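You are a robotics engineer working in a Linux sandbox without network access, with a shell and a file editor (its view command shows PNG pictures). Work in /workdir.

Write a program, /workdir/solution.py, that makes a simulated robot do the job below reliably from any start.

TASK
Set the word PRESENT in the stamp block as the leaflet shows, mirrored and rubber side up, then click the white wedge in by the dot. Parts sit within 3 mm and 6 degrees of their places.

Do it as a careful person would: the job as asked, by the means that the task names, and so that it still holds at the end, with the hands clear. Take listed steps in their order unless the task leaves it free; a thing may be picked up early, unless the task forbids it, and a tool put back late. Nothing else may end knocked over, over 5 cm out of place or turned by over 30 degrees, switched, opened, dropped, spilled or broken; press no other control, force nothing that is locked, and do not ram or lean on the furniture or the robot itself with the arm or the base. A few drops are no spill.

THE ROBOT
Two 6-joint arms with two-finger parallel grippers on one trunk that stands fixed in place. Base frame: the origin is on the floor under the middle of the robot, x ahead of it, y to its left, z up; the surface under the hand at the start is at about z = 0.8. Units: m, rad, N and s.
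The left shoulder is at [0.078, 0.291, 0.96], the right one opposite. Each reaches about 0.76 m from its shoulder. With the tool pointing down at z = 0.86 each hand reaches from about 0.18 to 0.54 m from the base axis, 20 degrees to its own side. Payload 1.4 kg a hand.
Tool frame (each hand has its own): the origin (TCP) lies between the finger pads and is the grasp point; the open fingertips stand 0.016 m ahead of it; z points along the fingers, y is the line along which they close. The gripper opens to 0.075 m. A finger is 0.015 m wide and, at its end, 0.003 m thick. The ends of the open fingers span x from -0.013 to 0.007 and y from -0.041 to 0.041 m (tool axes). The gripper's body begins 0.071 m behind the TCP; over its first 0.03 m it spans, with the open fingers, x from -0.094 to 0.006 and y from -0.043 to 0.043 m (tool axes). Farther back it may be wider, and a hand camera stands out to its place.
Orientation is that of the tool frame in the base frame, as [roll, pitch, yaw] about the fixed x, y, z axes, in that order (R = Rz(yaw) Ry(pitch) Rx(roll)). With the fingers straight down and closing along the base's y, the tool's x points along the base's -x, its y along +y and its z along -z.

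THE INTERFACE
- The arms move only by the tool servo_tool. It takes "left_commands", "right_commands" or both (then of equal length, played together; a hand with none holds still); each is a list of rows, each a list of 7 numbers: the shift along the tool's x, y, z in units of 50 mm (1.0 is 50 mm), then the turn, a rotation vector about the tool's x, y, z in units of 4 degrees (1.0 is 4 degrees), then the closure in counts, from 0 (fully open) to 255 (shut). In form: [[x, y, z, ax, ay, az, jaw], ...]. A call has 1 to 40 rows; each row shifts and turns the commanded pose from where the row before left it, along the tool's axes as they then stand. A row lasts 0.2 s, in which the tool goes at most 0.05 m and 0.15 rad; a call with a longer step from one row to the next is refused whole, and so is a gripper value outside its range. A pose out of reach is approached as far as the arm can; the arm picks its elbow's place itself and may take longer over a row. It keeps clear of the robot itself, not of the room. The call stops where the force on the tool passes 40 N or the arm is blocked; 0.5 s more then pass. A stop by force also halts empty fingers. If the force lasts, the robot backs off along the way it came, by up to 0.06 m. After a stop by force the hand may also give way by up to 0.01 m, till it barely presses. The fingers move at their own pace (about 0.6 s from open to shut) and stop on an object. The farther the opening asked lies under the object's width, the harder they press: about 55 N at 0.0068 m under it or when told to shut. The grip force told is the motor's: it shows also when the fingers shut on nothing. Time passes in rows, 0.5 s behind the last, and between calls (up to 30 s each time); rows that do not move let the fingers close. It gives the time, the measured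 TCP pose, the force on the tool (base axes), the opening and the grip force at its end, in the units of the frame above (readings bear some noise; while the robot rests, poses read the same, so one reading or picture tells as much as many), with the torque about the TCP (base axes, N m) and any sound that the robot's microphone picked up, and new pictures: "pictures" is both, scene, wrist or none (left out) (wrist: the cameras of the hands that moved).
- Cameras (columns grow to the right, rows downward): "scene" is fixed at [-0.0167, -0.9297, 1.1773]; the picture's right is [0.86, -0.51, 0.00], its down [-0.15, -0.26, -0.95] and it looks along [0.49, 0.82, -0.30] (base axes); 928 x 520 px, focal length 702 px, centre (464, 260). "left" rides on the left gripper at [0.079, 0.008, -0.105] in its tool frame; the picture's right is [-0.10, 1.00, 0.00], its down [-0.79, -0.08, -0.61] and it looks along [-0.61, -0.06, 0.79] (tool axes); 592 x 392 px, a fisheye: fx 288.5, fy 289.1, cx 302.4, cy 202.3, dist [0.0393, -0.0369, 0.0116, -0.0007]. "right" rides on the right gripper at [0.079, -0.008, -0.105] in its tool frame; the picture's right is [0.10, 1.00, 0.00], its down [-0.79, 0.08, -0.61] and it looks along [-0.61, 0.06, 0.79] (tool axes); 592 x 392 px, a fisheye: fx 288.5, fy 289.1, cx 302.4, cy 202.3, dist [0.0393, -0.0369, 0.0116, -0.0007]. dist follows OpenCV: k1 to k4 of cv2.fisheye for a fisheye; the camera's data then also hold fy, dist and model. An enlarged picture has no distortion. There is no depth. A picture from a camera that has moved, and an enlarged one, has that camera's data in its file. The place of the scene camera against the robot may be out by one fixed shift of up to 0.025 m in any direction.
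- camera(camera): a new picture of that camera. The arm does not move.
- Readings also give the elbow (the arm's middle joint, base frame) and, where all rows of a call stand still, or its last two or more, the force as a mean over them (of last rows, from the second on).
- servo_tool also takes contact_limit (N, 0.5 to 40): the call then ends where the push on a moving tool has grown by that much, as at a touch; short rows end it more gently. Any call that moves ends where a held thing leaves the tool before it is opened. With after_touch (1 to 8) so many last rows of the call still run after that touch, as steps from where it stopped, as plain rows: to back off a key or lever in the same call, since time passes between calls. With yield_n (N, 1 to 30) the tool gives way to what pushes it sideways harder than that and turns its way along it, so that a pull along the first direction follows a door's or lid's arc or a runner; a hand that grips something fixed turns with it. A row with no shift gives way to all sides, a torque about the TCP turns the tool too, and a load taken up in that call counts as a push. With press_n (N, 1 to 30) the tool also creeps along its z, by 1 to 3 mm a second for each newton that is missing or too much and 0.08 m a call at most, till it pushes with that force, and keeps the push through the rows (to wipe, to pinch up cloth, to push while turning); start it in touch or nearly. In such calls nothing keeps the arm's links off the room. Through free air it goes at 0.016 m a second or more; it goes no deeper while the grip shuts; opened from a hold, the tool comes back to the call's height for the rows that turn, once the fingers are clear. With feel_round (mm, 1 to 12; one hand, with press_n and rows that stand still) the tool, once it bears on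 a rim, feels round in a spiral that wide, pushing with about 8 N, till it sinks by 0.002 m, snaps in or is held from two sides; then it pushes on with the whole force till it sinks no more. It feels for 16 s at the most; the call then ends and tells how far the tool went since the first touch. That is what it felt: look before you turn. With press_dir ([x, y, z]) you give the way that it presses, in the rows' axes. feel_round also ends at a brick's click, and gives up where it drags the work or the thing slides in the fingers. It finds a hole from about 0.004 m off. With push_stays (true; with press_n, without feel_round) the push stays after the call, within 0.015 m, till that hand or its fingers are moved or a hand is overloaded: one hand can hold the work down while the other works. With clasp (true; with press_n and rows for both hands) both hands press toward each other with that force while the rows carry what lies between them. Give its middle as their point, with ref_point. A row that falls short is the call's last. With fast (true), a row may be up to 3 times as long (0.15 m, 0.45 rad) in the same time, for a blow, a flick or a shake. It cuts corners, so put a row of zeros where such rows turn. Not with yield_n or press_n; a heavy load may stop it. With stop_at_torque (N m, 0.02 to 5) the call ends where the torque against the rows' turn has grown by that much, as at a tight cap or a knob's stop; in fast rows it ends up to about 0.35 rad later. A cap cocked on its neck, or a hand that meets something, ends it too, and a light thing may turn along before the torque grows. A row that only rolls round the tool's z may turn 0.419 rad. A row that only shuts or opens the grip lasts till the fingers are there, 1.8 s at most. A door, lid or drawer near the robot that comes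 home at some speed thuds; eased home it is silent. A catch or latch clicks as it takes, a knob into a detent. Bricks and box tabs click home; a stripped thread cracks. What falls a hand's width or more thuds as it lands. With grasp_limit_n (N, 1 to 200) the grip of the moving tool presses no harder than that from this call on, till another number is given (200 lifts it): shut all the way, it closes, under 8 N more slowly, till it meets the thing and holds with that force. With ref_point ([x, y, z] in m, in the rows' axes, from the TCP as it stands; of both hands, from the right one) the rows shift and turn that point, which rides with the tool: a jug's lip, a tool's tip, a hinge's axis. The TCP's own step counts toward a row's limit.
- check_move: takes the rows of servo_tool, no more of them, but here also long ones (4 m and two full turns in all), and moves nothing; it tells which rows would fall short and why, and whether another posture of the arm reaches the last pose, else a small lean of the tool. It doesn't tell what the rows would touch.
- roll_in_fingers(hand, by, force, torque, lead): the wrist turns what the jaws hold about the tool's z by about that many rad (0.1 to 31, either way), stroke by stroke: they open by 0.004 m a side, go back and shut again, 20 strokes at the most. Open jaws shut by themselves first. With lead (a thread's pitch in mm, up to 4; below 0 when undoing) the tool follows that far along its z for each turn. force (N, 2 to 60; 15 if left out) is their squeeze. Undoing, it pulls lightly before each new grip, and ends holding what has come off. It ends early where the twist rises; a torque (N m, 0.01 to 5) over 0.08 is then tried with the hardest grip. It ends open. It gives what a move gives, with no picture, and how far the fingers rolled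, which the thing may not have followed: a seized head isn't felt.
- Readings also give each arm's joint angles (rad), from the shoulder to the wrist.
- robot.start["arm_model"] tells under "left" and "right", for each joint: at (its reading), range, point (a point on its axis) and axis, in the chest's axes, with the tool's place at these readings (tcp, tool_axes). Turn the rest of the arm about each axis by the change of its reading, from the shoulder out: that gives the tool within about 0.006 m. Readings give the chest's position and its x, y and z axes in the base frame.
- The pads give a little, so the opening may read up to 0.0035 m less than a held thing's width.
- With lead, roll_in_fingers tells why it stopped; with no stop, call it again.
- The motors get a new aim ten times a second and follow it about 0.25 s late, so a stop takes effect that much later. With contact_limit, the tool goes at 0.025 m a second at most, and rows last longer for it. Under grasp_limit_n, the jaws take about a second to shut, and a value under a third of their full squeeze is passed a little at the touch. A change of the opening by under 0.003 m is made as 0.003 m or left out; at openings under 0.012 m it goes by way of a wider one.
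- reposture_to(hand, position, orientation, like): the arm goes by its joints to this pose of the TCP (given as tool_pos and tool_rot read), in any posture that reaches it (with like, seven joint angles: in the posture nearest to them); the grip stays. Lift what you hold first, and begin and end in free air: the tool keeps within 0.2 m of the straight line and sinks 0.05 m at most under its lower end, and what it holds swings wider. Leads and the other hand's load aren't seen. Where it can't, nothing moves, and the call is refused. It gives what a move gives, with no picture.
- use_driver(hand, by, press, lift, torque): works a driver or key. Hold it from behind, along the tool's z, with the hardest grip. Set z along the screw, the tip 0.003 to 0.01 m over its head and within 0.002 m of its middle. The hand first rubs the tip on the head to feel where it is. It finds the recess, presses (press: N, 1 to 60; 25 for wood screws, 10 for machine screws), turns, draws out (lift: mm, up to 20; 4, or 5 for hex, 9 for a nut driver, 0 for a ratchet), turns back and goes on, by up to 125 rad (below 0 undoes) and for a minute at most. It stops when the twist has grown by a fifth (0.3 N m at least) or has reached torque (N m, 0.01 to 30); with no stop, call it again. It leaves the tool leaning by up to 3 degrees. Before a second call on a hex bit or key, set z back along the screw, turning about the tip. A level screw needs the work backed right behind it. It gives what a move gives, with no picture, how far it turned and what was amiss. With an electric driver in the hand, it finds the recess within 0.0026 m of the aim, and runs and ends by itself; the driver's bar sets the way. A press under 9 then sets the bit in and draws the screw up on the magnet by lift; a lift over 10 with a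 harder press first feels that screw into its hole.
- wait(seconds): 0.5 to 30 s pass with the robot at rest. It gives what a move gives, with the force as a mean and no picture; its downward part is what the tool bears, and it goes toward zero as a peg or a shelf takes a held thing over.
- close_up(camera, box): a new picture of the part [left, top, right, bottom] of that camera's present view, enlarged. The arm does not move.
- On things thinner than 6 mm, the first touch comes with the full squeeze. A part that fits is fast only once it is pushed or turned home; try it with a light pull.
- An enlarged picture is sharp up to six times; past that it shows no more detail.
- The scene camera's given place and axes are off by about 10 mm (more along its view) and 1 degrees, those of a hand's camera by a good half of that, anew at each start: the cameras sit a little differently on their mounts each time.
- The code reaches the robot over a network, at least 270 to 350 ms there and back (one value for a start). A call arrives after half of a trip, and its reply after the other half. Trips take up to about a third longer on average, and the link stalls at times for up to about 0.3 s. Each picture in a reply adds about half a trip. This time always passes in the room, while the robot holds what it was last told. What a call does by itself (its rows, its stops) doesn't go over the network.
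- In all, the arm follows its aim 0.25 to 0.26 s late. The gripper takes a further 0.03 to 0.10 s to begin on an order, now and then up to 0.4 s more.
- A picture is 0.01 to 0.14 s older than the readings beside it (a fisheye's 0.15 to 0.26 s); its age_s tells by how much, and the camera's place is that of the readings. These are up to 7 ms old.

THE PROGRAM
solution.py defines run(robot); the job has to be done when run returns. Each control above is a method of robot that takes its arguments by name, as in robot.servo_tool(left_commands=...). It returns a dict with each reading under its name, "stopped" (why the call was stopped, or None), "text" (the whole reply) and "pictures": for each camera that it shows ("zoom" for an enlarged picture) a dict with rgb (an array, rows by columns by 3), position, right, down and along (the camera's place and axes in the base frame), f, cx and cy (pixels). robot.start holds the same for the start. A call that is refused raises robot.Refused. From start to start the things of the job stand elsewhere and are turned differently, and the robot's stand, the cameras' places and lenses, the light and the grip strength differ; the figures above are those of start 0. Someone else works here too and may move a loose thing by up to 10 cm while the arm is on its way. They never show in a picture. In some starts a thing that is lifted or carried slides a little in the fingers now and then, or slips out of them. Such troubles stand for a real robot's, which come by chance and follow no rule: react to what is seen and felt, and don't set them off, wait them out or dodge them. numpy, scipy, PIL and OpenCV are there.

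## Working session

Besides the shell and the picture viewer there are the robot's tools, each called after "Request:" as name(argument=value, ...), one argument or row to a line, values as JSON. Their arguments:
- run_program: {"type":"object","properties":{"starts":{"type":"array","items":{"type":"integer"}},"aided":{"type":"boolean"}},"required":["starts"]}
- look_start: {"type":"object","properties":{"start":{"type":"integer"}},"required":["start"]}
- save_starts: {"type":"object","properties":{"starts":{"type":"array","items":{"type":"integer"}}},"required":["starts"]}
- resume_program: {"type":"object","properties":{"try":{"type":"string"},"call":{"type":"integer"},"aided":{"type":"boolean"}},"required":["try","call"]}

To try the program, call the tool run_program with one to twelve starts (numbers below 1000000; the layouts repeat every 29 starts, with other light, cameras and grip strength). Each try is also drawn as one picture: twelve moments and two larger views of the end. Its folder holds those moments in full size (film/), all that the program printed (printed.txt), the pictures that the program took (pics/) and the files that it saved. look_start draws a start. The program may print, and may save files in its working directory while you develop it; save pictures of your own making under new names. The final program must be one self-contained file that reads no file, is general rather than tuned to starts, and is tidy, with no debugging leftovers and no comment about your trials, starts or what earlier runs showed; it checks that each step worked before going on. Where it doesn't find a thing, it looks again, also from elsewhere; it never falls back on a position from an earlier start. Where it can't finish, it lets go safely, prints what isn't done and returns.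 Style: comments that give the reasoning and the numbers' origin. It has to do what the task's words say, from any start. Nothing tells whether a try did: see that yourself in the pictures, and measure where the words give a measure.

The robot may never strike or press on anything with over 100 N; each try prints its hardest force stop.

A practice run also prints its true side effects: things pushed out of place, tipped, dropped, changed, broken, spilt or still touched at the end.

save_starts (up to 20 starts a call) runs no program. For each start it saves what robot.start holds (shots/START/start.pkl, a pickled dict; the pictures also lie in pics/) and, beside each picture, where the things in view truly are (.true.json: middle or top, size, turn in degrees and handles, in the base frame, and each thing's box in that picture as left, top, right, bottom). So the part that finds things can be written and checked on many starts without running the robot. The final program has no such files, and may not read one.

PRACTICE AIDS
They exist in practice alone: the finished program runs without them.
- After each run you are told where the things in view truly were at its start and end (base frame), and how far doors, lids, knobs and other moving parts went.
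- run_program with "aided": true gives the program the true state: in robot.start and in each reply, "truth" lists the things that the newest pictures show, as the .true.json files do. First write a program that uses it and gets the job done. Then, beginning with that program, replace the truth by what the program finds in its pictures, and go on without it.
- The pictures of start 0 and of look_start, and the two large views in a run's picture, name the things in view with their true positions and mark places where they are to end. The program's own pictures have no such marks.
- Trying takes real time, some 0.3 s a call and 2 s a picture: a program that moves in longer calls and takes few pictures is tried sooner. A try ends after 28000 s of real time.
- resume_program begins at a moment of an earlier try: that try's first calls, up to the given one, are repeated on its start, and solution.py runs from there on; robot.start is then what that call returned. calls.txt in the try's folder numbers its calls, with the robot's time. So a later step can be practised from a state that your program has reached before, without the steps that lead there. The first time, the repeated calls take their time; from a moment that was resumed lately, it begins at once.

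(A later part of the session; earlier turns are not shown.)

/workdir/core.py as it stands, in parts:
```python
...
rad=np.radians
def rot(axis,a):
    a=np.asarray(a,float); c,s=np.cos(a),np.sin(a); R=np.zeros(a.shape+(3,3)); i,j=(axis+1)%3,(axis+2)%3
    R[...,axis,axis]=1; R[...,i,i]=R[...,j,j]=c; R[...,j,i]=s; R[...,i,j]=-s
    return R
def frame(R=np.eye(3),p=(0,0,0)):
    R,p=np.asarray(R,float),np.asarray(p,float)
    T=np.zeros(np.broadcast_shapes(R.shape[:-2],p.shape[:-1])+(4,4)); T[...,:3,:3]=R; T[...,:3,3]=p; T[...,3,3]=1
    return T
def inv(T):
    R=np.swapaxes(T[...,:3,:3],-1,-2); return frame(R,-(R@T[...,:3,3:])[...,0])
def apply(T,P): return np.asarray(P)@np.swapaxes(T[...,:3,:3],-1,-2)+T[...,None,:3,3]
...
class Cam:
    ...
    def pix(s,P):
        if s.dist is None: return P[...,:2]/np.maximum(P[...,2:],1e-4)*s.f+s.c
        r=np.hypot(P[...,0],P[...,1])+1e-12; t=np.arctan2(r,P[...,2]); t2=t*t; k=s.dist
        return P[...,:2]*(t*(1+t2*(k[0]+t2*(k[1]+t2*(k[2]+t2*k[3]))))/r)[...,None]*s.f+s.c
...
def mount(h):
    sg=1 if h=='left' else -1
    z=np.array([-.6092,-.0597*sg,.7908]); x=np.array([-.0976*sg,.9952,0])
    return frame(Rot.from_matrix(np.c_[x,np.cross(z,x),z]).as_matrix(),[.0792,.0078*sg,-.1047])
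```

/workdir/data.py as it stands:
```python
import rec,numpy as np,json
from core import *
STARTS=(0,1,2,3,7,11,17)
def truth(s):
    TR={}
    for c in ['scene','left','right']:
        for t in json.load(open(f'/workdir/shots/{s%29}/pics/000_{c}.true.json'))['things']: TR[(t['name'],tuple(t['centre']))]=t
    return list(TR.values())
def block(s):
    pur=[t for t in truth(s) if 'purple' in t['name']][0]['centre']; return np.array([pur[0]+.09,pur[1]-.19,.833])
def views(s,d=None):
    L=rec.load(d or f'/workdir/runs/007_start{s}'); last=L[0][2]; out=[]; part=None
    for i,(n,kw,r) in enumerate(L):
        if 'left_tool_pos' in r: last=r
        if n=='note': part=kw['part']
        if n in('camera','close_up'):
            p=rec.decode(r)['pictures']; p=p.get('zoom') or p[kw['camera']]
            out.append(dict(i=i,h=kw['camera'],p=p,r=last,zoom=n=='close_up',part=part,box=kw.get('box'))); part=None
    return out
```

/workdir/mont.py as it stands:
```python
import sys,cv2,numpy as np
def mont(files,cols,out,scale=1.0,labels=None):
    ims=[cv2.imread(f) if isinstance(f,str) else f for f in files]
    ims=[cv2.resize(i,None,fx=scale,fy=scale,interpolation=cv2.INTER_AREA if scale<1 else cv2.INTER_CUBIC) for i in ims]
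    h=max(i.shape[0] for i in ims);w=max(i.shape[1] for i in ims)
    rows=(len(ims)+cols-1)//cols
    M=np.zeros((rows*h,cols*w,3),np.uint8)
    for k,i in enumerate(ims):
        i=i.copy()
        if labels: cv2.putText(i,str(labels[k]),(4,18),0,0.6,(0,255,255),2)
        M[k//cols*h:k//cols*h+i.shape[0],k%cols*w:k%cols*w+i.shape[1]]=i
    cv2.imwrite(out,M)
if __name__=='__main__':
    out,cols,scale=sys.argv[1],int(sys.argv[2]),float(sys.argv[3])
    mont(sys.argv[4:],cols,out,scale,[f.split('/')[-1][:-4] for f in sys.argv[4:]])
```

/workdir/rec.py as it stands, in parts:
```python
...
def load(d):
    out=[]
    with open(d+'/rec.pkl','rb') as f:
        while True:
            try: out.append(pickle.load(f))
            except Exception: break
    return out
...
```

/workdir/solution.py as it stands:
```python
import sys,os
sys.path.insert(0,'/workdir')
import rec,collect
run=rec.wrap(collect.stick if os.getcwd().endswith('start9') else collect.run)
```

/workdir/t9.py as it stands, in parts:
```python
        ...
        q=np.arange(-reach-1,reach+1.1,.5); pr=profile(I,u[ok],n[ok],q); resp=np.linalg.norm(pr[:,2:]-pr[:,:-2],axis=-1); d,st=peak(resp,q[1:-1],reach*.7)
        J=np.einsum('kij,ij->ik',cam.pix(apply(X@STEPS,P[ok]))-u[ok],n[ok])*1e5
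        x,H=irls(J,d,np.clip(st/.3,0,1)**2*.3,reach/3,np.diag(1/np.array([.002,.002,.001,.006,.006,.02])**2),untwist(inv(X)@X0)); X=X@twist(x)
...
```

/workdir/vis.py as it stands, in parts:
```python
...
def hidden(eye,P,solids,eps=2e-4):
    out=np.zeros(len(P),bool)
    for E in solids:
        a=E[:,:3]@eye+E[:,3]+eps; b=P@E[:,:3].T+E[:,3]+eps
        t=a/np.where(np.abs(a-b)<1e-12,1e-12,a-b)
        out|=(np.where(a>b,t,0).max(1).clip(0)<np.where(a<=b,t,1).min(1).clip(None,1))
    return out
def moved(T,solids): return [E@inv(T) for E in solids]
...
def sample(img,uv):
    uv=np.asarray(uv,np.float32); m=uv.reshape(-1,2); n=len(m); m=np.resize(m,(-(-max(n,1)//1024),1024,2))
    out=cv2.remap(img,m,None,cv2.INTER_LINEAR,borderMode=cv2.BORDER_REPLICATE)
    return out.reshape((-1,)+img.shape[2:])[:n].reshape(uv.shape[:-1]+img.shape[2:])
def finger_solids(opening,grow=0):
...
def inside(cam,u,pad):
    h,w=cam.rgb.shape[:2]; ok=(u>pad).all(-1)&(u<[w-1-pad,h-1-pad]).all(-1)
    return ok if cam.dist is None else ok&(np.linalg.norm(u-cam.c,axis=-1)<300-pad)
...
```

```bash
cd /workdir; cat > t11.py <<'E'
from data import *; from vis import *; import pickle
fits=pickle.load(open('fits.pkl','rb')); F={(f['s'],f['i']):f for f in fits}
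acc={};rng=np.random.default_rng(0); bo=[]
def chroma(c):
    L=np.log(c+6.); return np.stack([L[...,0]-L[...,1],(L[...,0]+L[...,1])/2-L[...,2],L.mean(-1)],-1)
for s in STARTS:
  T=truth(s)
  for v in views(s):
    if v['zoom']: continue
    f=F[s,v['i']]; cam=Cam(v['p']); X=f['X']@inv(f['F']); h=v['h']; hand=moved(inv(mount(h)),finger_solids(f['r'][h+'_opening'],.01)); B=block(s); eye=inv(X)[:3,3]
    def col(P):
        C=apply(X,P); u=cam.pix(C); ok=inside(cam,u,5)&~hidden(np.zeros(3),C,hand); return sample(cam.rgb,u[ok]).astype(float) if ok.any() else np.zeros((0,3))
    b=col(B+np.c_[rng.uniform(-.13,-.04,300),rng.uniform(-.22,.22,300),np.full(300,-.024)])
    if len(b)<20: continue
    ref=np.median(chroma(b),0); bo.append((s,h,*ref))
    def add(k,P):
        c=col(P)
        if len(c)>2: acc.setdefault(k,[]).append(np.median(chroma(c),0)-ref)
    add('paper',B+np.c_[rng.uniform(-.17,-.145,100),rng.uniform(-.22,.22,100),np.full(100,-.033)])
    add('block',B+np.c_[np.full(30,.018),rng.uniform(-.07,.07,30),np.zeros(30)])
    add('blockside',B+np.c_[np.full(30,-.025),rng.uniform(-.05,.05,30),np.full(30,-.01)])
    add('dot',B+np.c_[rng.uniform(-.002,.002,9),rng.uniform(-.08,-.076,9),np.zeros(9)])
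    for t in T:
        if 'letter' in t['name'] and t['tilt']==0:
            R=rot(2,rad(t['yaw'])); c=np.array(t['centre'])
            if np.linalg.norm(c-eye)>.3: continue
            for n,d in ((R[:,0],t['size'][0]/2),(-R[:,0],t['size'][0]/2),(R[:,1],.011),(-R[:,1],.011)):
                if n@(eye-c-n*d)/np.linalg.norm(eye-c)>.35: add(t['name'].split()[0],c+n*d+rng.uniform(-.003,.003,(9,1))*[0,0,1])
for k,v in acc.items():
    v=np.array(v); w=v[:,:2]-np.median(acc['paper'],0)[:2]; print('%-9s'%k,len(v),'hue',np.percentile(np.degrees(np.arctan2(w[:,1],w[:,0]))%360,[3,50,97]).round(),'sat',np.percentile(np.hypot(*w.T),[3,50,97]).round(2),'val',np.percentile(v[:,2],[3,50,97]).round(2))
print(np.percentile(acc['paper'],[3,50,97],axis=0))
for s in STARTS:
    for h in ('left','right'):
        a=np.array([b[2:] for b in bo if b[:2]==(s,h)]); print(s,h,a.mean(0).round(2),a.std(0).round(2),end=';')
E
python3 t11.py
```

```text
paper     152 hue [ 22. 183. 330.] sat [0.   0.01 0.05] val [0.21 0.35 0.49]
blockside 123 hue [58. 60. 61.] sat [0.47 0.75 0.83] val [-1.32 -1.11 -0.62]
yellow    85 hue [78. 80. 81.] sat [1.12 1.42 1.66] val [-1.01 -0.79 -0.45]
teal      87 hue [193. 202. 206.] sat [0.47 0.69 0.96] val [-1.22 -1.04 -0.79]
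purple    48 hue [310. 316. 325.] sat [0.38 0.51 0.6 ] val [-1.16 -1.01 -0.78]
pink      75 hue [ 7. 11. 15.] sat [0.64 0.69 0.74] val [-0.93 -0.61 -0.38]
block     122 hue [51. 56. 59.] sat [0.35 0.57 0.64] val [-0.78 -0.62 -0.37]
dot       95 hue [ 60. 114. 197.] sat [0.01 0.02 0.07] val [0.04 0.35 0.5 ]
orange    79 hue [59. 62. 64.] sat [1.19 1.36 1.53] val [-1.23 -0.95 -0.67]
red       129 hue [26. 31. 35.] sat [0.93 1.17 1.34] val [-1.41 -1.16 -0.87]
blue      8 hue [248. 250. 252.] sat [0.69 0.82 0.88] val [-1.46 -1.07 -0.8 ]
green     15 hue [131. 137. 145.] sat [0.51 0.74 0.94] val [-1.58 -1.15 -0.81]
[[-0.1112 -0.2674  0.2081]
 [-0.0949 -0.2471  0.3493]
 [-0.0798 -0.2223  0.4907]]
0 left [0.09 0.23 4.98] [0.01 0.01 0.07];0 right [0.1  0.26 4.9 ] [0.01 0.01 0.05];1 left [0.12 0.24 4.82] [0.01 0.01 0.07];1 right [0.14 0.26 4.95] [0.01 0.02 0.09];2 left [0.12 0.33 4.81] [0.01 0.01 0.09];2 right [0.17 0.37 4.79] [0.01 0.01 0.09];3 left [0.12 0.31 5.15] [0.01 0.02 0.12];3 right [0.05 0.2  5.17] [0.   0.   0.03];7 left [0.11 0.25 4.96] [0.   0.   0.02];7 right [0.1  0.24 5.05] [0.   0.01 0.08];11 left [0.08 0.22 4.83] [0.01 0.01 0.07];11 right [0.09 0.21 4.86] [0.01 0.01 0.16];17 left [0.14 0.32 4.92] [0.01 0.01 0.07];17 right [0.08 0.28 4.94] [0.   0.01 0.09];
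```

```bash
mkdir -p /workdir/src; cd /workdir
cat > build.py <<'E'
import glob,sys
s='\n\n'.join(open(f).read().rstrip('\n')+'\n' for f in sorted(glob.glob('/workdir/src/*.py')))
open('/workdir/sol.py','w').write(s)
if 'final' in sys.argv: open('/workdir/solution.py','w').write(s)
E
cat > src/0_head.py <<'E'
"""Set PRESENT in the stamp block, mirrored and rubber side up, and click the wedge in.

The arms' readings are off by millimetres and degrees, so all fine work is judged in the hand
cameras. Each picture is fitted to the block and its board, which tells where that hand truly is.
Parts are found by colour and outline. A part that lies on its side, or that no hand can bring to
the slot the right way round, is first set down elsewhere on the board and taken anew.

Unless a comment says otherwise, places are in metres in the block's frame: origin in the middle
of its top, x away from the robot, y along the slot away from the dot, z up. A pose is a 4 x 4
matrix, and most helpers also take stacks of them.
"""
from functools import cached_property
from itertools import product

import cv2
import numpy as np
from scipy import sparse
from scipy.spatial import ConvexHull
from scipy.spatial.transform import Rotation

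rad = np.radians
norm = np.linalg.norm
UP = np.array([0.0, 0.0, 1.0])


# ---------------------------------------------------------------------------------------------
# Geometry
# ---------------------------------------------------------------------------------------------

def rot(axis, angle):
    """Rotation about the x, y or z axis (0, 1, 2)."""
    angle = np.asarray(angle, float)
    i, j = (axis + 1) % 3, (axis + 2) % 3
    R = np.zeros(angle.shape + (3, 3))
    R[..., axis, axis] = 1
    R[..., i, i] = R[..., j, j] = np.cos(angle)
    R[..., j, i], R[..., i, j] = np.sin(angle), -np.sin(angle)
    return R


def pose(R=np.eye(3), p=(0, 0, 0)):
    R, p = np.asarray(R, float), np.asarray(p, float)
    T = np.zeros(np.broadcast_shapes(R.shape[:-2], p.shape[:-1]) + (4, 4))
    T[..., :3, :3], T[..., :3, 3], T[..., 3, 3] = R, p, 1
    return T


def inv(T):
    R = np.swapaxes(T[..., :3, :3], -1, -2)
    return pose(R, -(R @ T[..., :3, 3:])[..., 0])


def apply(T, points):
    return np.asarray(points) @ np.swapaxes(T[..., :3, :3], -1, -2) + T[..., None, :3, 3]


def twist(v):
    """The pose of a shift and a rotation vector, given as six numbers."""
    v = np.array(v, float)
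    return pose(Rotation.from_rotvec(v[..., 3:]).as_matrix(), v[..., :3])


def untwist(T):
    return np.concatenate([T[..., :3, 3], Rotation.from_matrix(T[..., :3, :3]).as_rotvec()], -1)


def unit(v):
    return v / (norm(v, axis=-1, keepdims=True) + 1e-12)


def ramp(value, low, high):
    """0 at low, 1 at high."""
    return np.clip((value - low) / (high - low), 0, 1)


def grid(xs, ys, zs):
    return np.stack(np.meshgrid(xs, ys, zs, indexing="ij"), -1).reshape(-1, 3).astype(float)


def rectangle(half_x, half_y, z, x=0.0):
    """Corners of a level rectangle, anticlockwise from above."""
    return np.array([[x + a * half_x, b * half_y, z] for a, b in ((-1, -1), (1, -1), (1, 1), (-1, 1))])


def segment(a, b, step):
    """Evenly spaced points on an edge, each with the edge's direction: rows of six numbers."""
    a, b = np.asarray(a, float), np.asarray(b, float)
    n = max(1, round(norm(b - a) / step))
    return np.hstack([a + (np.arange(n)[:, None] + 0.5) / n * (b - a), np.tile(unit(b - a), (n, 1))])


def outline(corners, step):
    return np.vstack([segment(a, b, step) for a, b in zip(corners, np.roll(corners, -1, 0))])


def solid(corners):
    """The planes (outward normal, offset) that bound the convex hull of the corners."""
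    planes = ConvexHull(corners).equations
    return planes[np.unique(planes.round(5) + 0.0, axis=0, return_index=True)[1]]


def hidden(eye, points, solids, skin=-2e-4):
    """Which points the solids, thickened by skin, hide from the eye."""
    result = np.zeros(len(points), bool)
    for planes in solids:
        a = planes[:, :3] @ eye + planes[:, 3] - skin
        b = points @ planes[:, :3].T + planes[:, 3] - skin
        t = a / np.where(np.abs(a - b) < 1e-12, -1e-12, a - b)
        result |= np.where(a > b, t, 0).max(1) < np.where(a > b, 1, t).min(1).clip(None, 1)
    return result


def carried(T, solids):
    return [planes @ inv(T) for planes in solids]
E
cat > src/1_arm.py <<'E'
# ---------------------------------------------------------------------------------------------
# The arm's kinematics (base frame), from robot.start["arm_model"]
# ---------------------------------------------------------------------------------------------

SIDES = {"left": 1, "right": -1}
# Joints: base, shoulder, elbow, wrist pitch, wrist yaw, roll. The elbow is kept 0.4 rad short of
# straight, where small shifts of the tool would need large turns.
JOINT_LOW = np.array([-2.583, -1.536, 0.4, -1.536, -1.536, -2.059])
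JOINT_HIGH = np.array([2.583, 2.059, 3.054, 1.536, 1.536, 2.059])
SHOULDER, UPPER_ARM, FOREARM, WRIST = 0.02, 0.264, (0.245, 0.06), 0.074
FLANGE_TO_TCP = np.array([0.0439, 0, 0.1663])
FORWARD = rot(1, np.pi / 2)
DOWN = rot(1, np.pi)


def arm_base(side):
    return np.array([0.06, 0.3 * SIDES[side], 0.96])


def links(side, q):
    """The poses behind each of the six joints, and last that of the tool."""
    q = np.asarray(q, float)
    steps = [pose(rot(2, q[..., 0]), arm_base(side)),
             pose(rot(1, q[..., 1]), (SHOULDER, 0, 0)),
             pose(rot(1, q[..., 2] - np.pi / 2), (0, 0, UPPER_ARM)),
             pose(rot(1, q[..., 3]), (FOREARM[0], 0, FOREARM[1])),
             pose(rot(2, q[..., 4]), (WRIST, 0, 0)),
             pose(FORWARD @ rot(2, q[..., 5])),
             pose(p=FLANGE_TO_TCP)]
    chain = steps[:1]
    for step in steps[1:]:
        chain.append(chain[-1] @ step)
    return chain


def fk(side, q):
    return links(side, q)[-1]


def ik(side, T):
    """Joint angles for a tool pose, elbow up. Out of reach, the elbow lies beyond its range."""
    R = T[..., :3, :3]
    wrist = T[..., :3, 3] - R @ FLANGE_TO_TCP - arm_base(side)
    base = np.arctan2(wrist[..., 1], wrist[..., 0])
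    along = (rot(2, -base) @ R)[..., 2]
    yaw = np.arcsin(np.clip(along[..., 1], -1, 1))
    pitch = np.arctan2(-along[..., 2], along[..., 0])
    out = np.hypot(wrist[..., 0], wrist[..., 1]) - SHOULDER - WRIST * np.cos(pitch)
    high = wrist[..., 2] + WRIST * np.sin(pitch)
    span = np.hypot(out, high)
    cosine = (UPPER_ARM ** 2 + span ** 2 - np.hypot(*FOREARM) ** 2) / (2 * UPPER_ARM * span)
    upper = np.arctan2(high, out) + np.arccos(np.clip(cosine, -1, 1))
    fore = (np.arctan2(FOREARM[1], FOREARM[0])
            - np.arctan2(high - UPPER_ARM * np.sin(upper), out - UPPER_ARM * np.cos(upper)))
    rest = np.swapaxes(rot(2, base) @ rot(1, pitch) @ rot(2, yaw) @ FORWARD, -1, -2) @ R
    return np.stack([base, np.pi / 2 - upper, np.where(np.abs(cosine) < 1, fore + upper, 0),
                     pitch - fore, yaw, np.arctan2(rest[..., 1, 0], rest[..., 0, 0])], -1)


def joint_room(q):
    """How far the tightest joint is from its limit."""
    return np.minimum(q - JOINT_LOW, JOINT_HIGH - q).min(-1)


def attitude(yaw, tilt):
    """Fingers down, turned by yaw and leaning by tilt toward the camera's side (degrees)."""
    return rot(2, rad(yaw)) @ rot(1, -rad(tilt)) @ DOWN


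def nominal_mount(side):
    """The hand camera in the tool frame, as the robot's description gives it."""
    s = SIDES[side]
    right, along = np.array([-0.0976 * s, 0.9952, 0]), np.array([-0.6092, -0.0597 * s, 0.7908])
    R = Rotation.from_matrix(np.c_[right, np.cross(along, right), along]).as_matrix()
    return pose(R, (0.0792, 0.0078 * s, -0.1047))
E
cat > src/2_things.py <<'E'
# ---------------------------------------------------------------------------------------------
# The things, as measured in close-ups
# ---------------------------------------------------------------------------------------------

BLOCK_X, BLOCK_Y = 0.025, 0.0875                  # half sizes
SLOT_X, SLOT_Y, SLOT_Z = 0.0116, 0.0686, -0.009   # half sizes, and the floor
BOARD_MID, BOARD_X, BOARD_Y, BOARD_Z = -0.03, 0.105, 0.23, -0.024
TABLE_Z = -0.033
DOT_Y, DOT_RADIUS = -0.078, 0.0052
CLEAT_X, CLEAT_Y, CLEAT_Z = 0.033, 0.096, -0.016  # the cleats round the block's corners
PART_Y = 0.011                                    # every part is 22 mm across the slot

# Colour as hue (degrees) and saturation in the plane of View.chroma.
COLOURS = {"orange": (62, 1.36), "blue": (250, 0.82), "red": (31, 1.17), "green": (137, 0.74),
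           "yellow": (80, 1.42), "teal": (202, 0.69), "pink": (11, 0.69), "purple": (316, 0.51)}
BOARD_CHROMA = np.array([0.095, 0.247])

# The rubber letters seen from above, hence mirrored: loops of x, y in tenths of a millimetre.
GLYPHS = {
    "T": ["-67,85 67,85 67,55 17,55 17,-85 -17,-85 -17,55 -67,55"],
    "N": ["-84,85 -48,85 -48,-25 54,85 84,85 84,-85 48,-85 48,25 -54,-85 -84,-85"],
    "E": ["-56,85 59,85 59,-85 -59,-85 -59,-55 18,-55 18,-15 -54,-15 -54,15 18,15 18,55 -56,55"],
    "S": ["-9,86 -32,80 -46,71 -46,34 -21,50 -6,55 12,51 17,41 10,29 -26,7 -45,-10 -54,-38 -48,-59 "
          "-34,-75 -18,-83 4,-86 30,-80 52,-66 52,-24 31,-43 8,-54 -10,-51 -17,-38 -10,-25 28,-1 "
          "45,14 54,40 50,58 34,76 16,83"],
    "R": ["72,85 4,85 -13,78 -26,67 -35,51 -36,26 -31,11 -14,-6 -74,-85 -30,-85 6,-34 20,-21 36,-19 "
          "36,-85 72,-85", "36,53 36,16 20,16 6,22 1,34 5,46 18,53"],
    "P": ["62,85 -8,85 -27,82 -43,75 -55,63 -63,45 -62,17 -54,2 -41,-9 -22,-15 24,-18 24,-85 62,-85",
          "22,52 22,16 -7,16 -17,20 -23,33 -18,47 -4,52"],
}

# The leaflet's order, from the slot's far end to the dot: letter, colour, width.
WORD = [("T", "orange", 0.018), ("N", "blue", 0.021), ("E", "red", 0.016), ("S", "green", 0.015),
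        ("E", "red", 0.016), ("R", "yellow", 0.019), ("P", "teal", 0.017), ("wedge", None, 0.014)]
SPARES = [("L", "pink", 0.014), ("A", "purple", 0.020)]


def ground(points):
    """Height of the table, the board, the cleats or the block under the points."""
    x, y = np.abs(points[..., 0]), np.abs(points[..., 1])
    z = np.where((np.abs(points[..., 0] - BOARD_MID) < BOARD_X) & (y < BOARD_Y), BOARD_Z, TABLE_Z)
    z = np.where((x < CLEAT_X) & (y < CLEAT_Y) & (y > SLOT_Y) & (x > 0.008), CLEAT_Z, z)
    z = np.where((x < BLOCK_X) & (y < BLOCK_Y), 0.0, z)
    return np.where((x < SLOT_X) & (y < SLOT_Y), SLOT_Z, z)


class Fixture:
    """The edges of the block and its board, against which every picture is placed."""

    def __init__(self):
        turn = np.arange(16) * np.pi / 8
        dot = np.c_[DOT_RADIUS * np.cos(turn), DOT_Y + DOT_RADIUS * np.sin(turn), np.full(16, 0.0008)]
        groups = {"rim": outline(rectangle(BLOCK_X, BLOCK_Y, 0), 0.003),
                  "foot": outline(rectangle(BLOCK_X, BLOCK_Y, BOARD_Z + 0.001), 0.004),
                  "slot": outline(rectangle(SLOT_X, SLOT_Y, 0), 0.003),
                  "floor": outline(rectangle(SLOT_X, SLOT_Y, SLOT_Z), 0.005),
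                  "dot": outline(dot, 0.01),
                  "board": outline(rectangle(BOARD_X, BOARD_Y, BOARD_Z, BOARD_MID), 0.008),
                  "board foot": outline(rectangle(BOARD_X, BOARD_Y, TABLE_Z + 0.0018, BOARD_MID), 0.012)}
        self.edges = np.vstack(list(groups.values()))
        self.names = np.concatenate([[name] * len(edges) for name, edges in groups.items()])
        self.solids = [solid(grid((BOARD_MID - BOARD_X, BOARD_MID + BOARD_X), (-BOARD_Y, BOARD_Y),
                                  (TABLE_Z, BOARD_Z)))]
        for s in (1, -1):
            self.solids += [solid(grid((s * SLOT_X, s * BLOCK_X), (-BLOCK_Y, BLOCK_Y), (BOARD_Z, 0))),
                            solid(grid((-BLOCK_X, BLOCK_X), (s * SLOT_Y, s * BLOCK_Y), (BOARD_Z, 0)))]
            self.solids += [solid(grid((s * 0.008, s * CLEAT_X), (t * SLOT_Y, t * CLEAT_Y), (BOARD_Z, CLEAT_Z)))
                            for t in (1, -1)]


FIXTURE = Fixture()
BODY, OUTSIDE, PLATE, RUBBER = range(4)           # what a spot of a picture may show


class Part:
    """A stamp or the wedge. Its frame: x along its width, y up the letter, z to the rubber side."""

    def __init__(self, name, colour, width):
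        self.name, self.colour = name, colour
        self.pose = None
        self.seated = False
        self.symmetric = name in ("N", "wedge")   # alike after a half turn about z
        a, b = width / 2, PART_Y
        if colour:    # 21 mm of body with a chamfered foot, 1.5 mm of plate, 1.5 mm of rubber
            c, top, taper, inset = 0.012, 0.0088, 0.0012, 0.0012
        else:         # the wedge tapers on all sides toward its foot
            c, top, taper, inset = 0.010, 0.010, 0.005, 0.003
        self.half = np.array([a, b, c])
        rings = [rectangle(a - inset, b - inset, -c), rectangle(a, b, taper - c), rectangle(a, b, top)]
        body = solid(np.vstack(rings))
        self.solid = solid(np.vstack(rings + [rectangle(a - 0.001, b - 0.001, min(c, 0.0105))]))
        edges = [outline(ring, 0.002) for ring in rings]
        edges += [segment(p, q, 0.002) for low, high in zip(rings, rings[1:]) for p, q in zip(low, high)]
        edges = np.vstack(edges)
        # An edge shows where one of the two faces that meet in it is turned to the eye.
        nearest = np.argsort(-(edges[:, :3] @ body[:, :3].T + body[:, 3]))[:, :2]
        self.edges, self.faces = edges, body[nearest, :3]
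        self.body_edges = len(edges)
        self.skin = np.vstack([edges[:, :3], rectangle(a * 0.6, b * 0.7, c)])

        # Spots on its faces: place, normal and what they show.
        spread = np.linspace(-0.75, 0.75, 4)
        heights = (top + taper - c) / 2 + spread * (top - taper + c) / 2
        spots = [(grid(spread * (a - inset), spread * (b - inset), [-c]), -UP, BODY)]
        for s in (1, -1):
            spots += [(grid([s * a], spread * b, heights), (s, 0, 0), BODY),
                      (grid(spread * a, [s * b], heights), (0, s, 0), BODY)]
        if not colour:
            spots.append((grid(spread * a, spread * b, [top]), UP, BODY))
        else:
            for s in (1, -1):
                spots += [(grid([s * (a - 0.001)], spread * b, [0.0098]), (s, 0, 0), PLATE),
                          (grid(spread * a, [s * (b - 0.001)], [0.0098]), (0, s, 0), PLATE)]
            spots += self._lettering(a, b)
        self.spots = np.vstack([points for points, _, _ in spots])
        self.normals = np.vstack([np.tile(normal, (len(points), 1)) for points, normal, _ in spots])
        self.shows = np.concatenate([[shows] * len(points) for points, _, shows in spots])

    def _lettering(self, a, b):
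        """Adds the letter's outline to the edges and gives the spots on the rubber and the plate."""
        loops = [np.array([pair.split(",") for pair in loop.split()], np.float32) * 1e-4
                 for loop in GLYPHS.get(self.name, [])]
        if not loops:
            return []
        edges = np.vstack([outline(np.c_[loop, np.full(len(loop), 0.012)], 0.002) for loop in loops])
        self.edges = np.vstack([self.edges, edges])
        self.faces = np.vstack([self.faces, np.tile(UP, (len(edges), 2, 1))])
        points = grid(np.linspace(0.0018 - a, a - 0.0018, 9), np.linspace(0.0018 - b, b - 0.0018, 12), [0.0])
        depth = np.array([[cv2.pointPolygonTest(loop * 1e3, (x * 1e3, y * 1e3), True) for loop in loops]
                          for x, y, _ in points])                  # in mm; further loops are holes
        depth = (depth * ([1] + [-1] * (len(loops) - 1))).min(1)
        return [(points[depth > 0.3] + 0.012 * UP, UP, RUBBER), (points[depth < -0.5] + 0.011 * UP, UP, PLATE)]

    def settled(self, T):
        """The pose raised or lowered until the part rests on what is under it."""
        points = apply(T, self.skin * 0.999)
        T = T.copy()
        T[..., 2, 3] += (ground(points) - points[..., 2]).max(-1)
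        return T


def finger_solids(opening):
    """The gripper as far as it shows in its own camera (tool frame)."""
    # Sections of a finger: z, front x, back x, thickness.
    sections = [(0.016, 0.006, -0.006, 0.003), (-0.012, 0.007, -0.027, 0.008), (-0.062, 0.008, -0.07, 0.027)]
    solids = [solid(grid((-0.094, 0.008), (-0.06, 0.06), (-0.1, -0.058)))]
    for s, pair in product((1, -1), zip(sections, sections[1:])):
        solids.append(solid([[x, s * y, z] for z, front, back, thick in pair for x in (front, back)
                             for y in (opening / 2, opening / 2 + thick)]))
    return solids
E
cat > src/3_view.py <<'E'
# ---------------------------------------------------------------------------------------------
# Pictures
# ---------------------------------------------------------------------------------------------

NUDGES = twist(np.eye(6) * 1e-5)


def sample(image, pixels):
    """The image between its pixels, at places given in an array of any shape."""
    flat = np.asarray(pixels, np.float32).reshape(-1, 2)
    sheet = np.resize(flat, (len(flat) // 1024 + 1, 1024, 2))      # remap wants a 2-D table
    values = cv2.remap(image, sheet, None, cv2.INTER_LINEAR, borderMode=cv2.BORDER_REPLICATE)
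    channels = image.shape[2:]
    return values.reshape((-1,) + channels)[:len(flat)].reshape(pixels.shape[:-1] + channels)


def blur(image, sigma):
    return cv2.GaussianBlur(image, (0, 0), sigma)


class View:
    """A picture of a hand camera, with the camera's pose and the fingers that stand in it."""

    def __init__(self, picture, camera_pose, fingers):
        self.rgb = picture["rgb"].astype(np.float32)
        self.focal = np.array([picture["f"], picture.get("fy", picture["f"])])
        self.centre = np.array([picture["cx"], picture["cy"]])
        self.dist = picture["dist"] if picture.get("model") == "fisheye" else None
        self.pose = camera_pose
        self.fingers = fingers                    # solids in the camera's frame
        self.board_colour = np.array([160.0, 145.0, 118.0])        # until balance() has measured it

    @property
    def eye(self):
        return self.pose[:3, 3]

    @cached_property
    def tone(self):
        """The root of the brightness, in which the grain is about as strong in shade as in light."""
        return np.sqrt(blur(self.rgb, max(0.6, self.focal[0] / 1100)) + 4)

    def bend(self, angle):
        """The distance from the picture's centre, in focal lengths, of a ray at this angle."""
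        if self.dist is None:
            return np.tan(np.minimum(angle, 1.5))
        return angle * (1 + angle ** 2 * np.polyval(self.dist[::-1], angle ** 2))

    def pixels(self, points):
        local = (points - self.eye) @ self.pose[:3, :3]
        off_axis = np.hypot(local[..., :1], local[..., 1:2]) + 1e-12
        return local[..., :2] / off_axis * self.bend(np.arctan2(off_axis, local[..., 2:])) * self.focal + self.centre

    def sees(self, points, solids=()):
        """Which points lie in the picture, behind neither the fingers nor the given solids."""
        pixels = self.pixels(points)
        ok = ((pixels > 4) & (pixels < np.array(self.rgb.shape[1::-1]) - 5)).all(-1)
        if self.dist is not None:
            ok &= norm(pixels - self.centre, axis=-1) < 296         # the fisheye's corners are black
        ok &= ~hidden(self.eye, points, carried(self.pose, self.fingers), skin=0.002)
        return ok & ~hidden(self.eye, points, solids)

    def scale(self, point):
        """Pixels to the millimetre at that point."""
        return self.focal[0] / norm(point - self.eye) / 1000

    def balance(self):
        """Measures the board's colour, against which all others are judged."""
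        points = grid(np.linspace(-0.13, 0.07, 21), np.linspace(-0.22, 0.22, 45), [BOARD_Z])
        points = points[self.sees(points, FIXTURE.solids)]
        if len(points) > 20:
            self.board_colour = np.median(sample(self.rgb, self.pixels(points)), 0)

    def chroma(self, rgb):
        """Log ratios red/green and yellow/blue, zero on grey, and log brightness against the board."""
        logs = np.log((rgb + 6) / (self.board_colour + 6))
        return logs @ np.array([[1, 0.5], [-1, 0.5], [0, -1]]) + BOARD_CHROMA, logs.mean(-1)

    def likeness(self, rgb, colour):
        """How far each pixel looks like a part's body, like anything else, like plate, like rubber."""
        chroma, brightness = self.chroma(rgb)
        saturation = norm(chroma, axis=-1)
        if colour is None:
            body = ramp(saturation, 0.22, 0.14) * ramp(brightness, -1.3, -0.9)
        else:
            hue, full = COLOURS[colour]
            along = chroma @ [np.cos(rad(hue)), np.sin(rad(hue))]
            across = np.abs(chroma @ [-np.sin(rad(hue)), np.cos(rad(hue))])
            body = ramp(along / full, 0.4, 0.65) * ramp(across, 0.26, 0.14)
        dull = ramp(saturation, 0.6, 0.4)
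        return np.stack([body, 1 - body, dull * ramp(brightness, -0.9, -0.4), dull * ramp(brightness, -0.5, -0.9)])

    def edge_normals(self, T, edges):
        """Where the edges of a thing at pose T show, and the picture's direction across them."""
        pixels = self.pixels(apply(T, edges[:, :3]))
        along = unit(self.pixels(apply(T, edges[:, :3] + 1e-4 * edges[:, 3:])) - pixels)
        return pixels, along[:, ::-1] * [1, -1]

    def edge_slopes(self, T, edges, pixels, normals):
        """How those edges move across themselves as the thing shifts and turns in its own frame."""
        return np.einsum("kij,ij->ik", self.pixels(apply(T @ NUDGES, edges[:, :3])) - pixels, normals) * 1e5


def profiles(image, pixels, normals, offsets, length=1.5):
    """The image along each normal, averaged over a short piece of the edge."""
    along = normals[:, ::-1] * [1, -1]
    places = pixels[:, None] + normals[:, None] * offsets[:, None]
    return np.mean([sample(image, places + along[:, None] * t) for t in np.linspace(-length, length, 5)], 0)


def nearest_peak(response, offsets, spread):
    """Place and height of each row's strongest peak, near ones being preferred."""
    rows = np.arange(len(response))
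    before, middle, after = response[:, :-2], response[:, 1:-1], response[:, 2:]
    peaks = np.where((middle >= before) & (middle >= after), middle, 0)
    k = (peaks * np.exp(-0.5 * (offsets[1:-1] / spread) ** 2)).argmax(1)
    a, b, c = before[rows, k], middle[rows, k], after[rows, k]
    between = np.clip(0.5 * (a - c) / np.minimum(a - 2 * b + c, -1e-9), -0.5, 0.5)
    return offsets[k + 1] + between * (offsets[1] - offsets[0]), peaks[rows, k]


def find_edges(view, pixels, normals, reach, length=1.5):
    """The offset (pixels) and steepness (tone to the pixel) of the edge within reach of each place."""
    step = max(0.5, reach / 12)
    offsets = np.arange(-np.ceil(reach / step) - 2, np.ceil(reach / step) + 3) * step
    tones = profiles(view.tone, pixels, normals, offsets, length)
    return nearest_peak(norm(tones[:, 2:] - tones[:, :-2], axis=-1) / (2 * step), offsets[1:-1], 0.7 * reach)


def robust_step(slopes, offsets, weights, scale, spread, pull):
    """Least squares that drop offsets far beyond scale; the result is drawn to pull +- spread."""
    prior = np.diag(1 / np.asarray(spread) ** 2)
    step = np.zeros(len(prior))
    for slack in (4, 2, 1, 1, 1):
        w = weights / (1 + ((offsets - slopes @ step) / (scale * slack)) ** 2) ** 2 / scale ** 2
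        information = slopes.T @ (slopes * w[:, None]) + prior
        step = np.linalg.solve(information, slopes.T @ (w * offsets) + prior @ pull)
    return step, information
E
cat > src/4_find.py <<'E'
# ---------------------------------------------------------------------------------------------
# Finding a part's pose
# ---------------------------------------------------------------------------------------------

def resting_turns(leaning):
    """Orientations 15 degrees apart: flat on each face and, if leaning, also resting on an edge."""
    tilts = rad(np.arange(0, 360, 15 if leaning else 90))
    turns = np.concatenate([rot(0, tilts), rot(1, tilts), rot(1, np.pi / 2) @ rot(2, tilts)])
    turns = turns[np.unique(turns[:, 2].round(3) + 0.0, axis=0, return_index=True)[1]]
    return (rot(2, rad(np.arange(0, 360, 15)))[:, None] @ turns).reshape(-1, 3, 3)


def lean(T):
    """The angle by which a part is off resting flat on a face."""
    return np.arccos(np.abs(T[..., 2, :3]).max(-1).clip(0, 1))


def flattened(T):
    """The pose turned the shortest way until a face is level."""
    axis = np.abs(T[2, :3]).argmax()
    up = T[:3, axis] * np.sign(T[2, axis])
    turn = Rotation.from_rotvec(unit(np.cross(up, UP)) * lean(T)).as_matrix()
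    return pose(turn @ T[:3, :3], T[:3, 3])


def by_a_step(point):
    """Whether a part there could lean on a step of the ground."""
    return np.ptp(ground(point + grid((-0.017, 0, 0.017), (-0.017, 0, 0.017), [0]))) > 0


def facing(part, eyes):
    """For eyes in the part's frame: which edges show, which of them border it, and how squarely
    each spot is seen."""
    turned = np.einsum("...ei,efi->...ef", unit(eyes[..., None, :] - part.edges[:, :3]), part.faces) > 0.05
    border = turned[..., 0] != turned[..., 1]
    square = np.einsum("...si,si->...s", unit(eyes[..., None, :] - part.spots), part.normals).clip(0)
    return turned.any(-1), border, square


def feature_maps(view, part, axes, distance, half):
    """A square of the picture, as a camera with these axes would show it at a pixel to the
    millimetre: four maps of likeness, then eight of straight sharp edges, one for each direction."""
    span = (np.arange(6 * half + 3) - 3 * half - 1) / 3000          # worked out three times finer
    points = view.eye + np.stack(np.broadcast_arrays(span, span[:, None], distance), -1) @ axes.T
    pixels = view.pixels(points)
    tone = sample(view.tone, pixels)
    size = (2 * half + 1,) * 2
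    maps = [cv2.resize(m, size, interpolation=cv2.INTER_AREA) for m in view.likeness(tone ** 2 - 4, part.colour)]
    dx, dy = (cv2.Sobel(tone, -1, *order, scale=1 / 8) for order in ((1, 0), (0, 1)))
    for angle in np.arange(8) * np.pi / 8:
        c, s = np.cos(angle), np.sin(angle)
        y, x = np.mgrid[-6:7, -6:7]
        line = np.exp(-0.5 * ((x * c + y * s) / 0.6) ** 2 - 0.5 * ((y * c - x * s) / 3) ** 2)
        line = (line / line.sum()).astype(np.float32)
        across = norm(cv2.filter2D(dy * np.float32(c) - dx * np.float32(s), -1, line.T[::-1]), axis=-1)
        along = cv2.filter2D(norm(dx * np.float32(c) + dy * np.float32(s), axis=-1), -1, line.T[::-1])
        sharp = (across - blur(across, 4)).clip(0)                  # leaves out soft shadows
        maps.append(blur(cv2.dilate(sharp / (sharp + along + 0.02), np.ones((3, 3))), 1.5)[1::3, 1::3])
    maps = np.array(maps, np.float32)
    seen = view.sees(points[1::3, 1::3].reshape(-1, 3)).reshape(size)
    return np.where(seen, maps, np.float32([0.5] * 4 + [0.2] * 8)[:, None, None])


def rough_poses(view, part, near, radius, count):
    """The likeliest poses within radius (mm) of a point, with their scores: every resting
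    orientation is slid over the picture as a template."""
    turns = resting_turns(by_a_step(near))
    ahead = unit(near - view.eye)
    right = unit(np.cross(ahead, view.pose[:3, 1]))
    axes, distance = np.c_[right, np.cross(ahead, right), ahead], norm(near - view.eye)
    half = radius + 24                             # no part reaches 24 mm from its middle
    maps = feature_maps(view, part, axes, distance, half)

    def project(points):
        local = points @ np.swapaxes(turns, 1, 2) @ axes
        return local[..., :2] * 1000 * distance / (distance + local[..., 2:])

    shown, border, square = facing(part, (view.eye - near) @ turns)
    places = project(part.edges[:, :3])
    along = project(part.edges[:, :3] + 1e-4 * part.edges[:, 3:]) - places
    direction = np.round(np.arctan2(along[..., 1], along[..., 0]) * 8 / np.pi).astype(int) % 8
    length = shown * norm(along, axis=-1)
    terms = [(places, 4 + direction, length / length.sum(1, keepdims=True)),
             (project(part.spots), part.shows, square / square.sum(1, keepdims=True) * (1 if part.colour else 0.3))]
    if part.colour:
        terms.append((places + 2 * unit(places), OUTSIDE, 0.6 * border / border.sum(1, keepdims=True)))
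    side = 2 * half + 1
    cells = np.hstack([(kind * side + half + at[..., 1].round()) * side + half + at[..., 0].round()
                       for at, kind, _ in terms]).astype(int)
    weights = np.hstack([weight for _, _, weight in terms])
    rows, columns = np.nonzero(weights)
    used, which = np.unique(cells[rows, columns], return_inverse=True)
    templates = sparse.csr_matrix((weights[rows, columns].astype(np.float32), (rows, which)))
    shifts = np.array([s for s in product(range(-radius, radius + 1), repeat=2) if np.hypot(*s) <= radius])
    scores = templates @ maps.ravel()[used[:, None] + shifts @ [1, side]]
    best = scores.max(1) - 0.02 * (lean(pose(turns)) > 0.1)

    found = []
    for k in np.argsort(-best)[:30 * count]:
        ray = axes @ np.r_[shifts[scores[k].argmax()] / 1000, distance]
        T = pose(turns[k], view.eye + ray)
        for _ in range(3):                         # along the line of sight, onto what it rests on
            T[:3, 3] = view.eye + ray * (part.settled(T)[2, 3] - view.eye[2]) / ray[2]
        if all(difference(part, T, other) > 0.005 for _, other in found):
            found.append((best[k], T))
            if len(found) == count:
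                break
    return found


def difference(part, A, B):
    """How far the part's corners lie apart between two poses."""
    corners = grid((-1, 1), (-1, 1), (-1, 1)) * part.half
    twins = [corners, corners * [-1, -1, 1]][:1 + part.symmetric]
    return min(norm(apply(A, corners) - apply(B, twin), axis=-1).max() for twin in twins)


def shown_edges(view, part, T, solids):
    edges = part.edges[facing(part, apply(inv(T), [view.eye])[0])[0]]
    return edges[view.sees(apply(T, edges[:, :3]), solids)]


def fit_part(views, part, start, spread, solids, reaches=(2.5, 1.5, 1.0, 0.7)):
    """The pose whose edges fit the pictures; start(T) gives the pose that it is drawn to, by
    spread (shift and turn, in the block's axes)."""
    T = start(None)
    for reach in reaches:                          # mm
        slopes, offsets, weights = [], [], []
        for view in views:
            edges, scale = shown_edges(view, part, T, solids), view.scale(T[:3, 3])
            pixels, normals = view.edge_normals(T, edges)
            offset, steepness = find_edges(view, pixels, normals, max(1.5, reach * scale), scale)
            slopes.append(view.edge_slopes(T, edges, pixels, normals) / scale)
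            offsets.append(offset / scale)
            weights.append(ramp(steepness * max(scale, 3), 0.08, 0.5) * min(1, scale / 3) * 0.3)
        R, aim = T[:3, :3], start(T)
        slopes = (np.vstack(slopes).reshape(-1, 2, 3) @ R.T).reshape(-1, 6)
        pull = untwist(pose(aim[:3, :3] @ R.T, aim[:3, 3] - T[:3, 3]))
        step, _ = robust_step(slopes, np.hstack(offsets), np.hstack(weights), reach / 3, spread, pull)
        T = pose(twist(step)[:3, :3] @ R, T[:3, 3] + step[:3])
    return T


def fit_resting(views, part, T0, solids):
    """Refines the pose of a part that lies on the ground, flat or leaning as it is in T0."""
    flat = lean(T0) < 0.05

    def resting(T):
        return T0 if T is None else part.settled(flattened(T) if flat else T)

    tilt = 0.01 if flat else 0.2
    return fit_part(views, part, resting, (0.01, 0.01, 0.0005 if flat else 0.002, tilt, tilt, 0.3), solids)


def agreement(views, part, T, solids):
    """How well the pictures bear a pose out: the shares of its edges and of its colours found."""
    edge_hits, colour_hits = [(0, 5)], [(0, 5)]    # sums and weights; little seen counts as doubt
    for view in views:
        scale = view.scale(T[:3, 3])
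        worth = min(1, scale / 3)
        edges = shown_edges(view, part, T, solids)
        offset, steepness = find_edges(view, *view.edge_normals(T, edges), max(2, 1.2 * scale), scale)
        hits = ramp(steepness * max(scale, 3), 0.06, 0.3) * ramp(np.abs(offset) / max(scale, 2), 0.6, 0.25)
        edge_hits.append((hits.sum() * worth, len(hits) * worth))
        _, border, square = facing(part, apply(inv(T), [view.eye])[0])
        points, shows, weights = apply(T, part.spots), part.shows, square
        if part.colour:
            rim = apply(T, part.edges[border, :3])
            ahead = unit(T[:3, 3] - view.eye)
            outward = rim - T[:3, 3]
            points = np.vstack([points, rim + 0.0015 * unit(outward - np.outer(outward @ ahead, ahead))])
            shows, weights = np.r_[shows, [OUTSIDE] * len(rim)], np.r_[weights, [0.5] * len(rim)]
        weights = weights * view.sees(points, solids) * worth
        likeness = view.likeness(sample(view.rgb, view.pixels(points)), part.colour)
        colour_hits.append((likeness[shows, np.arange(len(points))] @ weights, weights.sum()))
    return np.array([np.divide(*np.sum(hits, 0)) for hits in (edge_hits, colour_hits)])


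def locate(views, part, near, radius, solids, count=8):
    """Poses near a point that the first picture suggests, refined in all: (score, pose), best first."""
    found = []
    for _, T in rough_poses(views[0], part, near, radius, count):
        T = fit_resting(views, part, T, solids)
        found.append((agreement(views, part, T, solids).mean() - 0.03 * (lean(T) > 0.1), T))
    return sorted(found, key=lambda pair: -pair[0])
E
python3 build.py; cat > u1.py <<'E'
import pickle,time,sys,data,core
from sol import *
from mont import mont
np.set_printoptions(precision=3,suppress=True,linewidth=170)
fits=pickle.load(open('fits.pkl','rb')); F={(f['s'],f['i']):f for f in fits}
MT={(0,'left'):[-2.9,2.7,1.1],(0,'right'):[-1.7,2.4,-3.7],(1,'left'):[-2.2,0,5.1],(1,'right'):[6,.7,4],(2,'left'):[2.3,-4.9,3.6],(2,'right'):[.1,1.6,7.9],(3,'left'):[2.4,2.3,7],(3,'right'):[.5,-2.5,9.5],(7,'left'):[-1.9,-2.9,-4.9],(7,'right'):[5.3,-4,3.7],(11,'left'):[-1,-.6,-10.7],(11,'right'):[1,0,-4.7],(17,'left'):[-7.8,0,-12.8],(17,'right'):[-3.2,2,7.9]}
PARTS={c or 'locking':Part(n,c,w) for n,c,w in WORD+SPARES}
def mkview(s,v,f,base=None):
    h=v['h']; M=nominal_mount(h)@pose(p=np.array(MT[s,h])/1e3)
    V=View(v['p'],inv(f['X']),carried(inv(M),finger_solids(f['r'][h+'_opening'])))
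    if base is None: V.balance()
    else: V.board_colour=base.board_colour
    return V
def draw(V,part,T,size=.024,px=300):
    c=V.pixels(T[None,:3,3])[0]; r=V.scale(T[:3,3])*size*1e3; k=px/2/r
    im=cv2.warpAffine(V.rgb,np.array([[k,0,px/2-k*c[0]],[0,k,px/2-k*c[1]]]),(px,px),flags=cv2.INTER_CUBIC).clip(0,255).astype(np.uint8)[:,:,::-1].copy()
    for u in V.pixels(apply(T,shown_edges(V,part,T,[])[:,:3])): cv2.circle(im,tuple(int(a*16) for a in (u-c)*k+px/2),18,(255,0,255),-1,cv2.LINE_AA,4)
    return im
if __name__=='__main__':
  ims=[];lab=[];rng=np.random.default_rng(0)
  for s in data.STARTS:
    VV={v['i']:v for v in data.views(s)}
    for i,v in VV.items():
        t=v['part']
        if not t or t['name'][:2] in('pi','pu') or (len(sys.argv)>2 and sys.argv[2] not in t['name']): continue
        f=F[s,i-2]; V0=mkview(s,VV[i-2],f); V=mkview(s,v,f,V0) if sys.argv[1]=='z' else V0; part=PARTS[t['name'].split()[0]]; c=np.array(t['centre'])-data.block(s)
        t0=time.time(); R=locate([V],part,c+np.r_[rng.uniform(-.005,.005,2),0],12,FIXTURE.solids); t0=time.time()-t0; T=R[0][1]
        alt=[sc for sc,A in R if difference(part,A,T)>.005]; tilt=np.degrees(np.arccos(T[2,2].clip(-1,1))); yaw=np.degrees(np.arctan2(T[1,0],T[0,0])); dy=(yaw-t['yaw']+180)%360-180
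        if part.symmetric: dy=(dy+90)%180-90
        bad=norm(T[:3,3]-c)>.002 or abs(tilt-t['tilt'])>5 or (t['tilt']==0 and abs(dy)>3)
        if bad or t['tilt'] or R[0][0]<.75 or (alt and R[0][0]-alt[0]<.04):
            print(s,i,part.name,'BAD' if bad else '',((T[:3,3]-c)*1e3).round(1),'tilt %.0f/%d dyaw %.1f'%(tilt,t['tilt'],dy),agreement([V],part,T,FIXTURE.solids),'%.2f'%R[0][0],np.round(alt[:1],2),'%.2fs'%t0)
            ims.append(draw(V,part,T));lab.append(f'{s} {i}')
  mont(ims[:24],6,'m1.png',1,lab)
E
python3 u1.py z
```

```text
0 79 wedge  [ 0.9 -0.2  0. ] tilt 90/90 dyaw -70.9 [0.778 0.615] 0.70 [0.68] 0.15s
0 83 wedge  [0.4 0.4 0. ] tilt 90/90 dyaw -68.9 [0.845 0.651] 0.75 [0.72] 0.16s
1 83 wedge BAD [ 2.  -2.2 -0.1] tilt 180/180 dyaw 0.4 [0.757 0.839] 0.80 [0.73] 0.16s
1 87 wedge BAD [ 2.  -0.6  0. ] tilt 180/180 dyaw 0.6 [0.751 0.823] 0.79 [0.72] 0.14s
2 29 E  [ 0.7 -1.3 -0.2] tilt 0/0 dyaw 0.4 [0.519 0.896] 0.71 [0.68] 0.17s
2 79 wedge  [-0.  -0.2 -0.4] tilt 101/104 dyaw -4.4 [0.717 0.825] 0.74 [0.68] 0.23s
2 83 wedge BAD [-4.6  8.3  5. ] tilt 23/104 dyaw -48.1 [0.515 0.81 ] 0.63 [0.62] 0.24s
7 37 T  [-0.7  0.7  0. ] tilt 0/0 dyaw -0.7 [0.514 0.952] 0.73 [0.73] 0.15s
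7 45 S  [-0.7  0.3  0.1] tilt 90/90 dyaw -0.5 [0.732 0.82 ] 0.78 [0.78] 0.17s
7 49 S  [-0.1 -1.5 -0.3] tilt 90/90 dyaw -1.0 [0.903 0.866] 0.88 [0.88] 0.16s
7 53 E BAD [-0.   2.1 -0. ] tilt 0/0 dyaw -0.3 [0.701 0.808] 0.75 [0.65] 0.34s
7 61 P BAD [ 0.7  2.  -0.2] tilt 0/0 dyaw -0.3 [0.721 0.93 ] 0.83 [0.67] 0.16s
7 65 wedge  [ 0.9  0.7 -0.6] tilt 57/55 dyaw 0.6 [0.808 0.808] 0.78 [0.67] 0.23s
11 75 N BAD [ 2.1  0.2 -0.1] tilt 1/0 dyaw -0.5 [0.748 0.919] 0.83 [0.63] 0.18s
11 83 S BAD [ 0.5 -1.4 -0.2] tilt 0/0 dyaw 179.5 [0.632 0.901] 0.77 [0.75] 0.34s
11 87 wedge  [-0.8  1.  -0. ] tilt 90/90 dyaw -44.1 [0.743 0.804] 0.77 [0.72] 0.15s
17 29 E  [ 0.8  1.5 -0.3] tilt 0/0 dyaw -1.1 [0.743 0.889] 0.82 [0.79] 0.17s
17 75 N BAD [ 2.2  0.7 -4. ] tilt 180/21 dyaw 87.5 [0.486 0.749] 0.62 [0.62] 0.18s
17 79 N  [ 0.5  0.3 -0.3] tilt 21/21 dyaw 1.4 [0.634 0.897] 0.74 [0.63] 0.35s
17 83 E  [ 0.3  1.2 -0. ] tilt 0/0 dyaw -0.5 [0.685 0.942] 0.81 [0.77] 0.34s
17 87 S  [-0.4 -0.1 -0.1] tilt 0/0 dyaw -0.4 [0.876 0.944] 0.91 [0.88] 0.32s
17 91 wedge BAD [ 2.6  0.2 -1.4] tilt 55/125 dyaw 0.7 [0.868 0.797] 0.80 [0.8] 0.25s
17 95 wedge  [ 0.3 -0.4  0.1] tilt 124/125 dyaw 0.8 [0.871 0.817] 0.81 [0.7] 0.23s
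```

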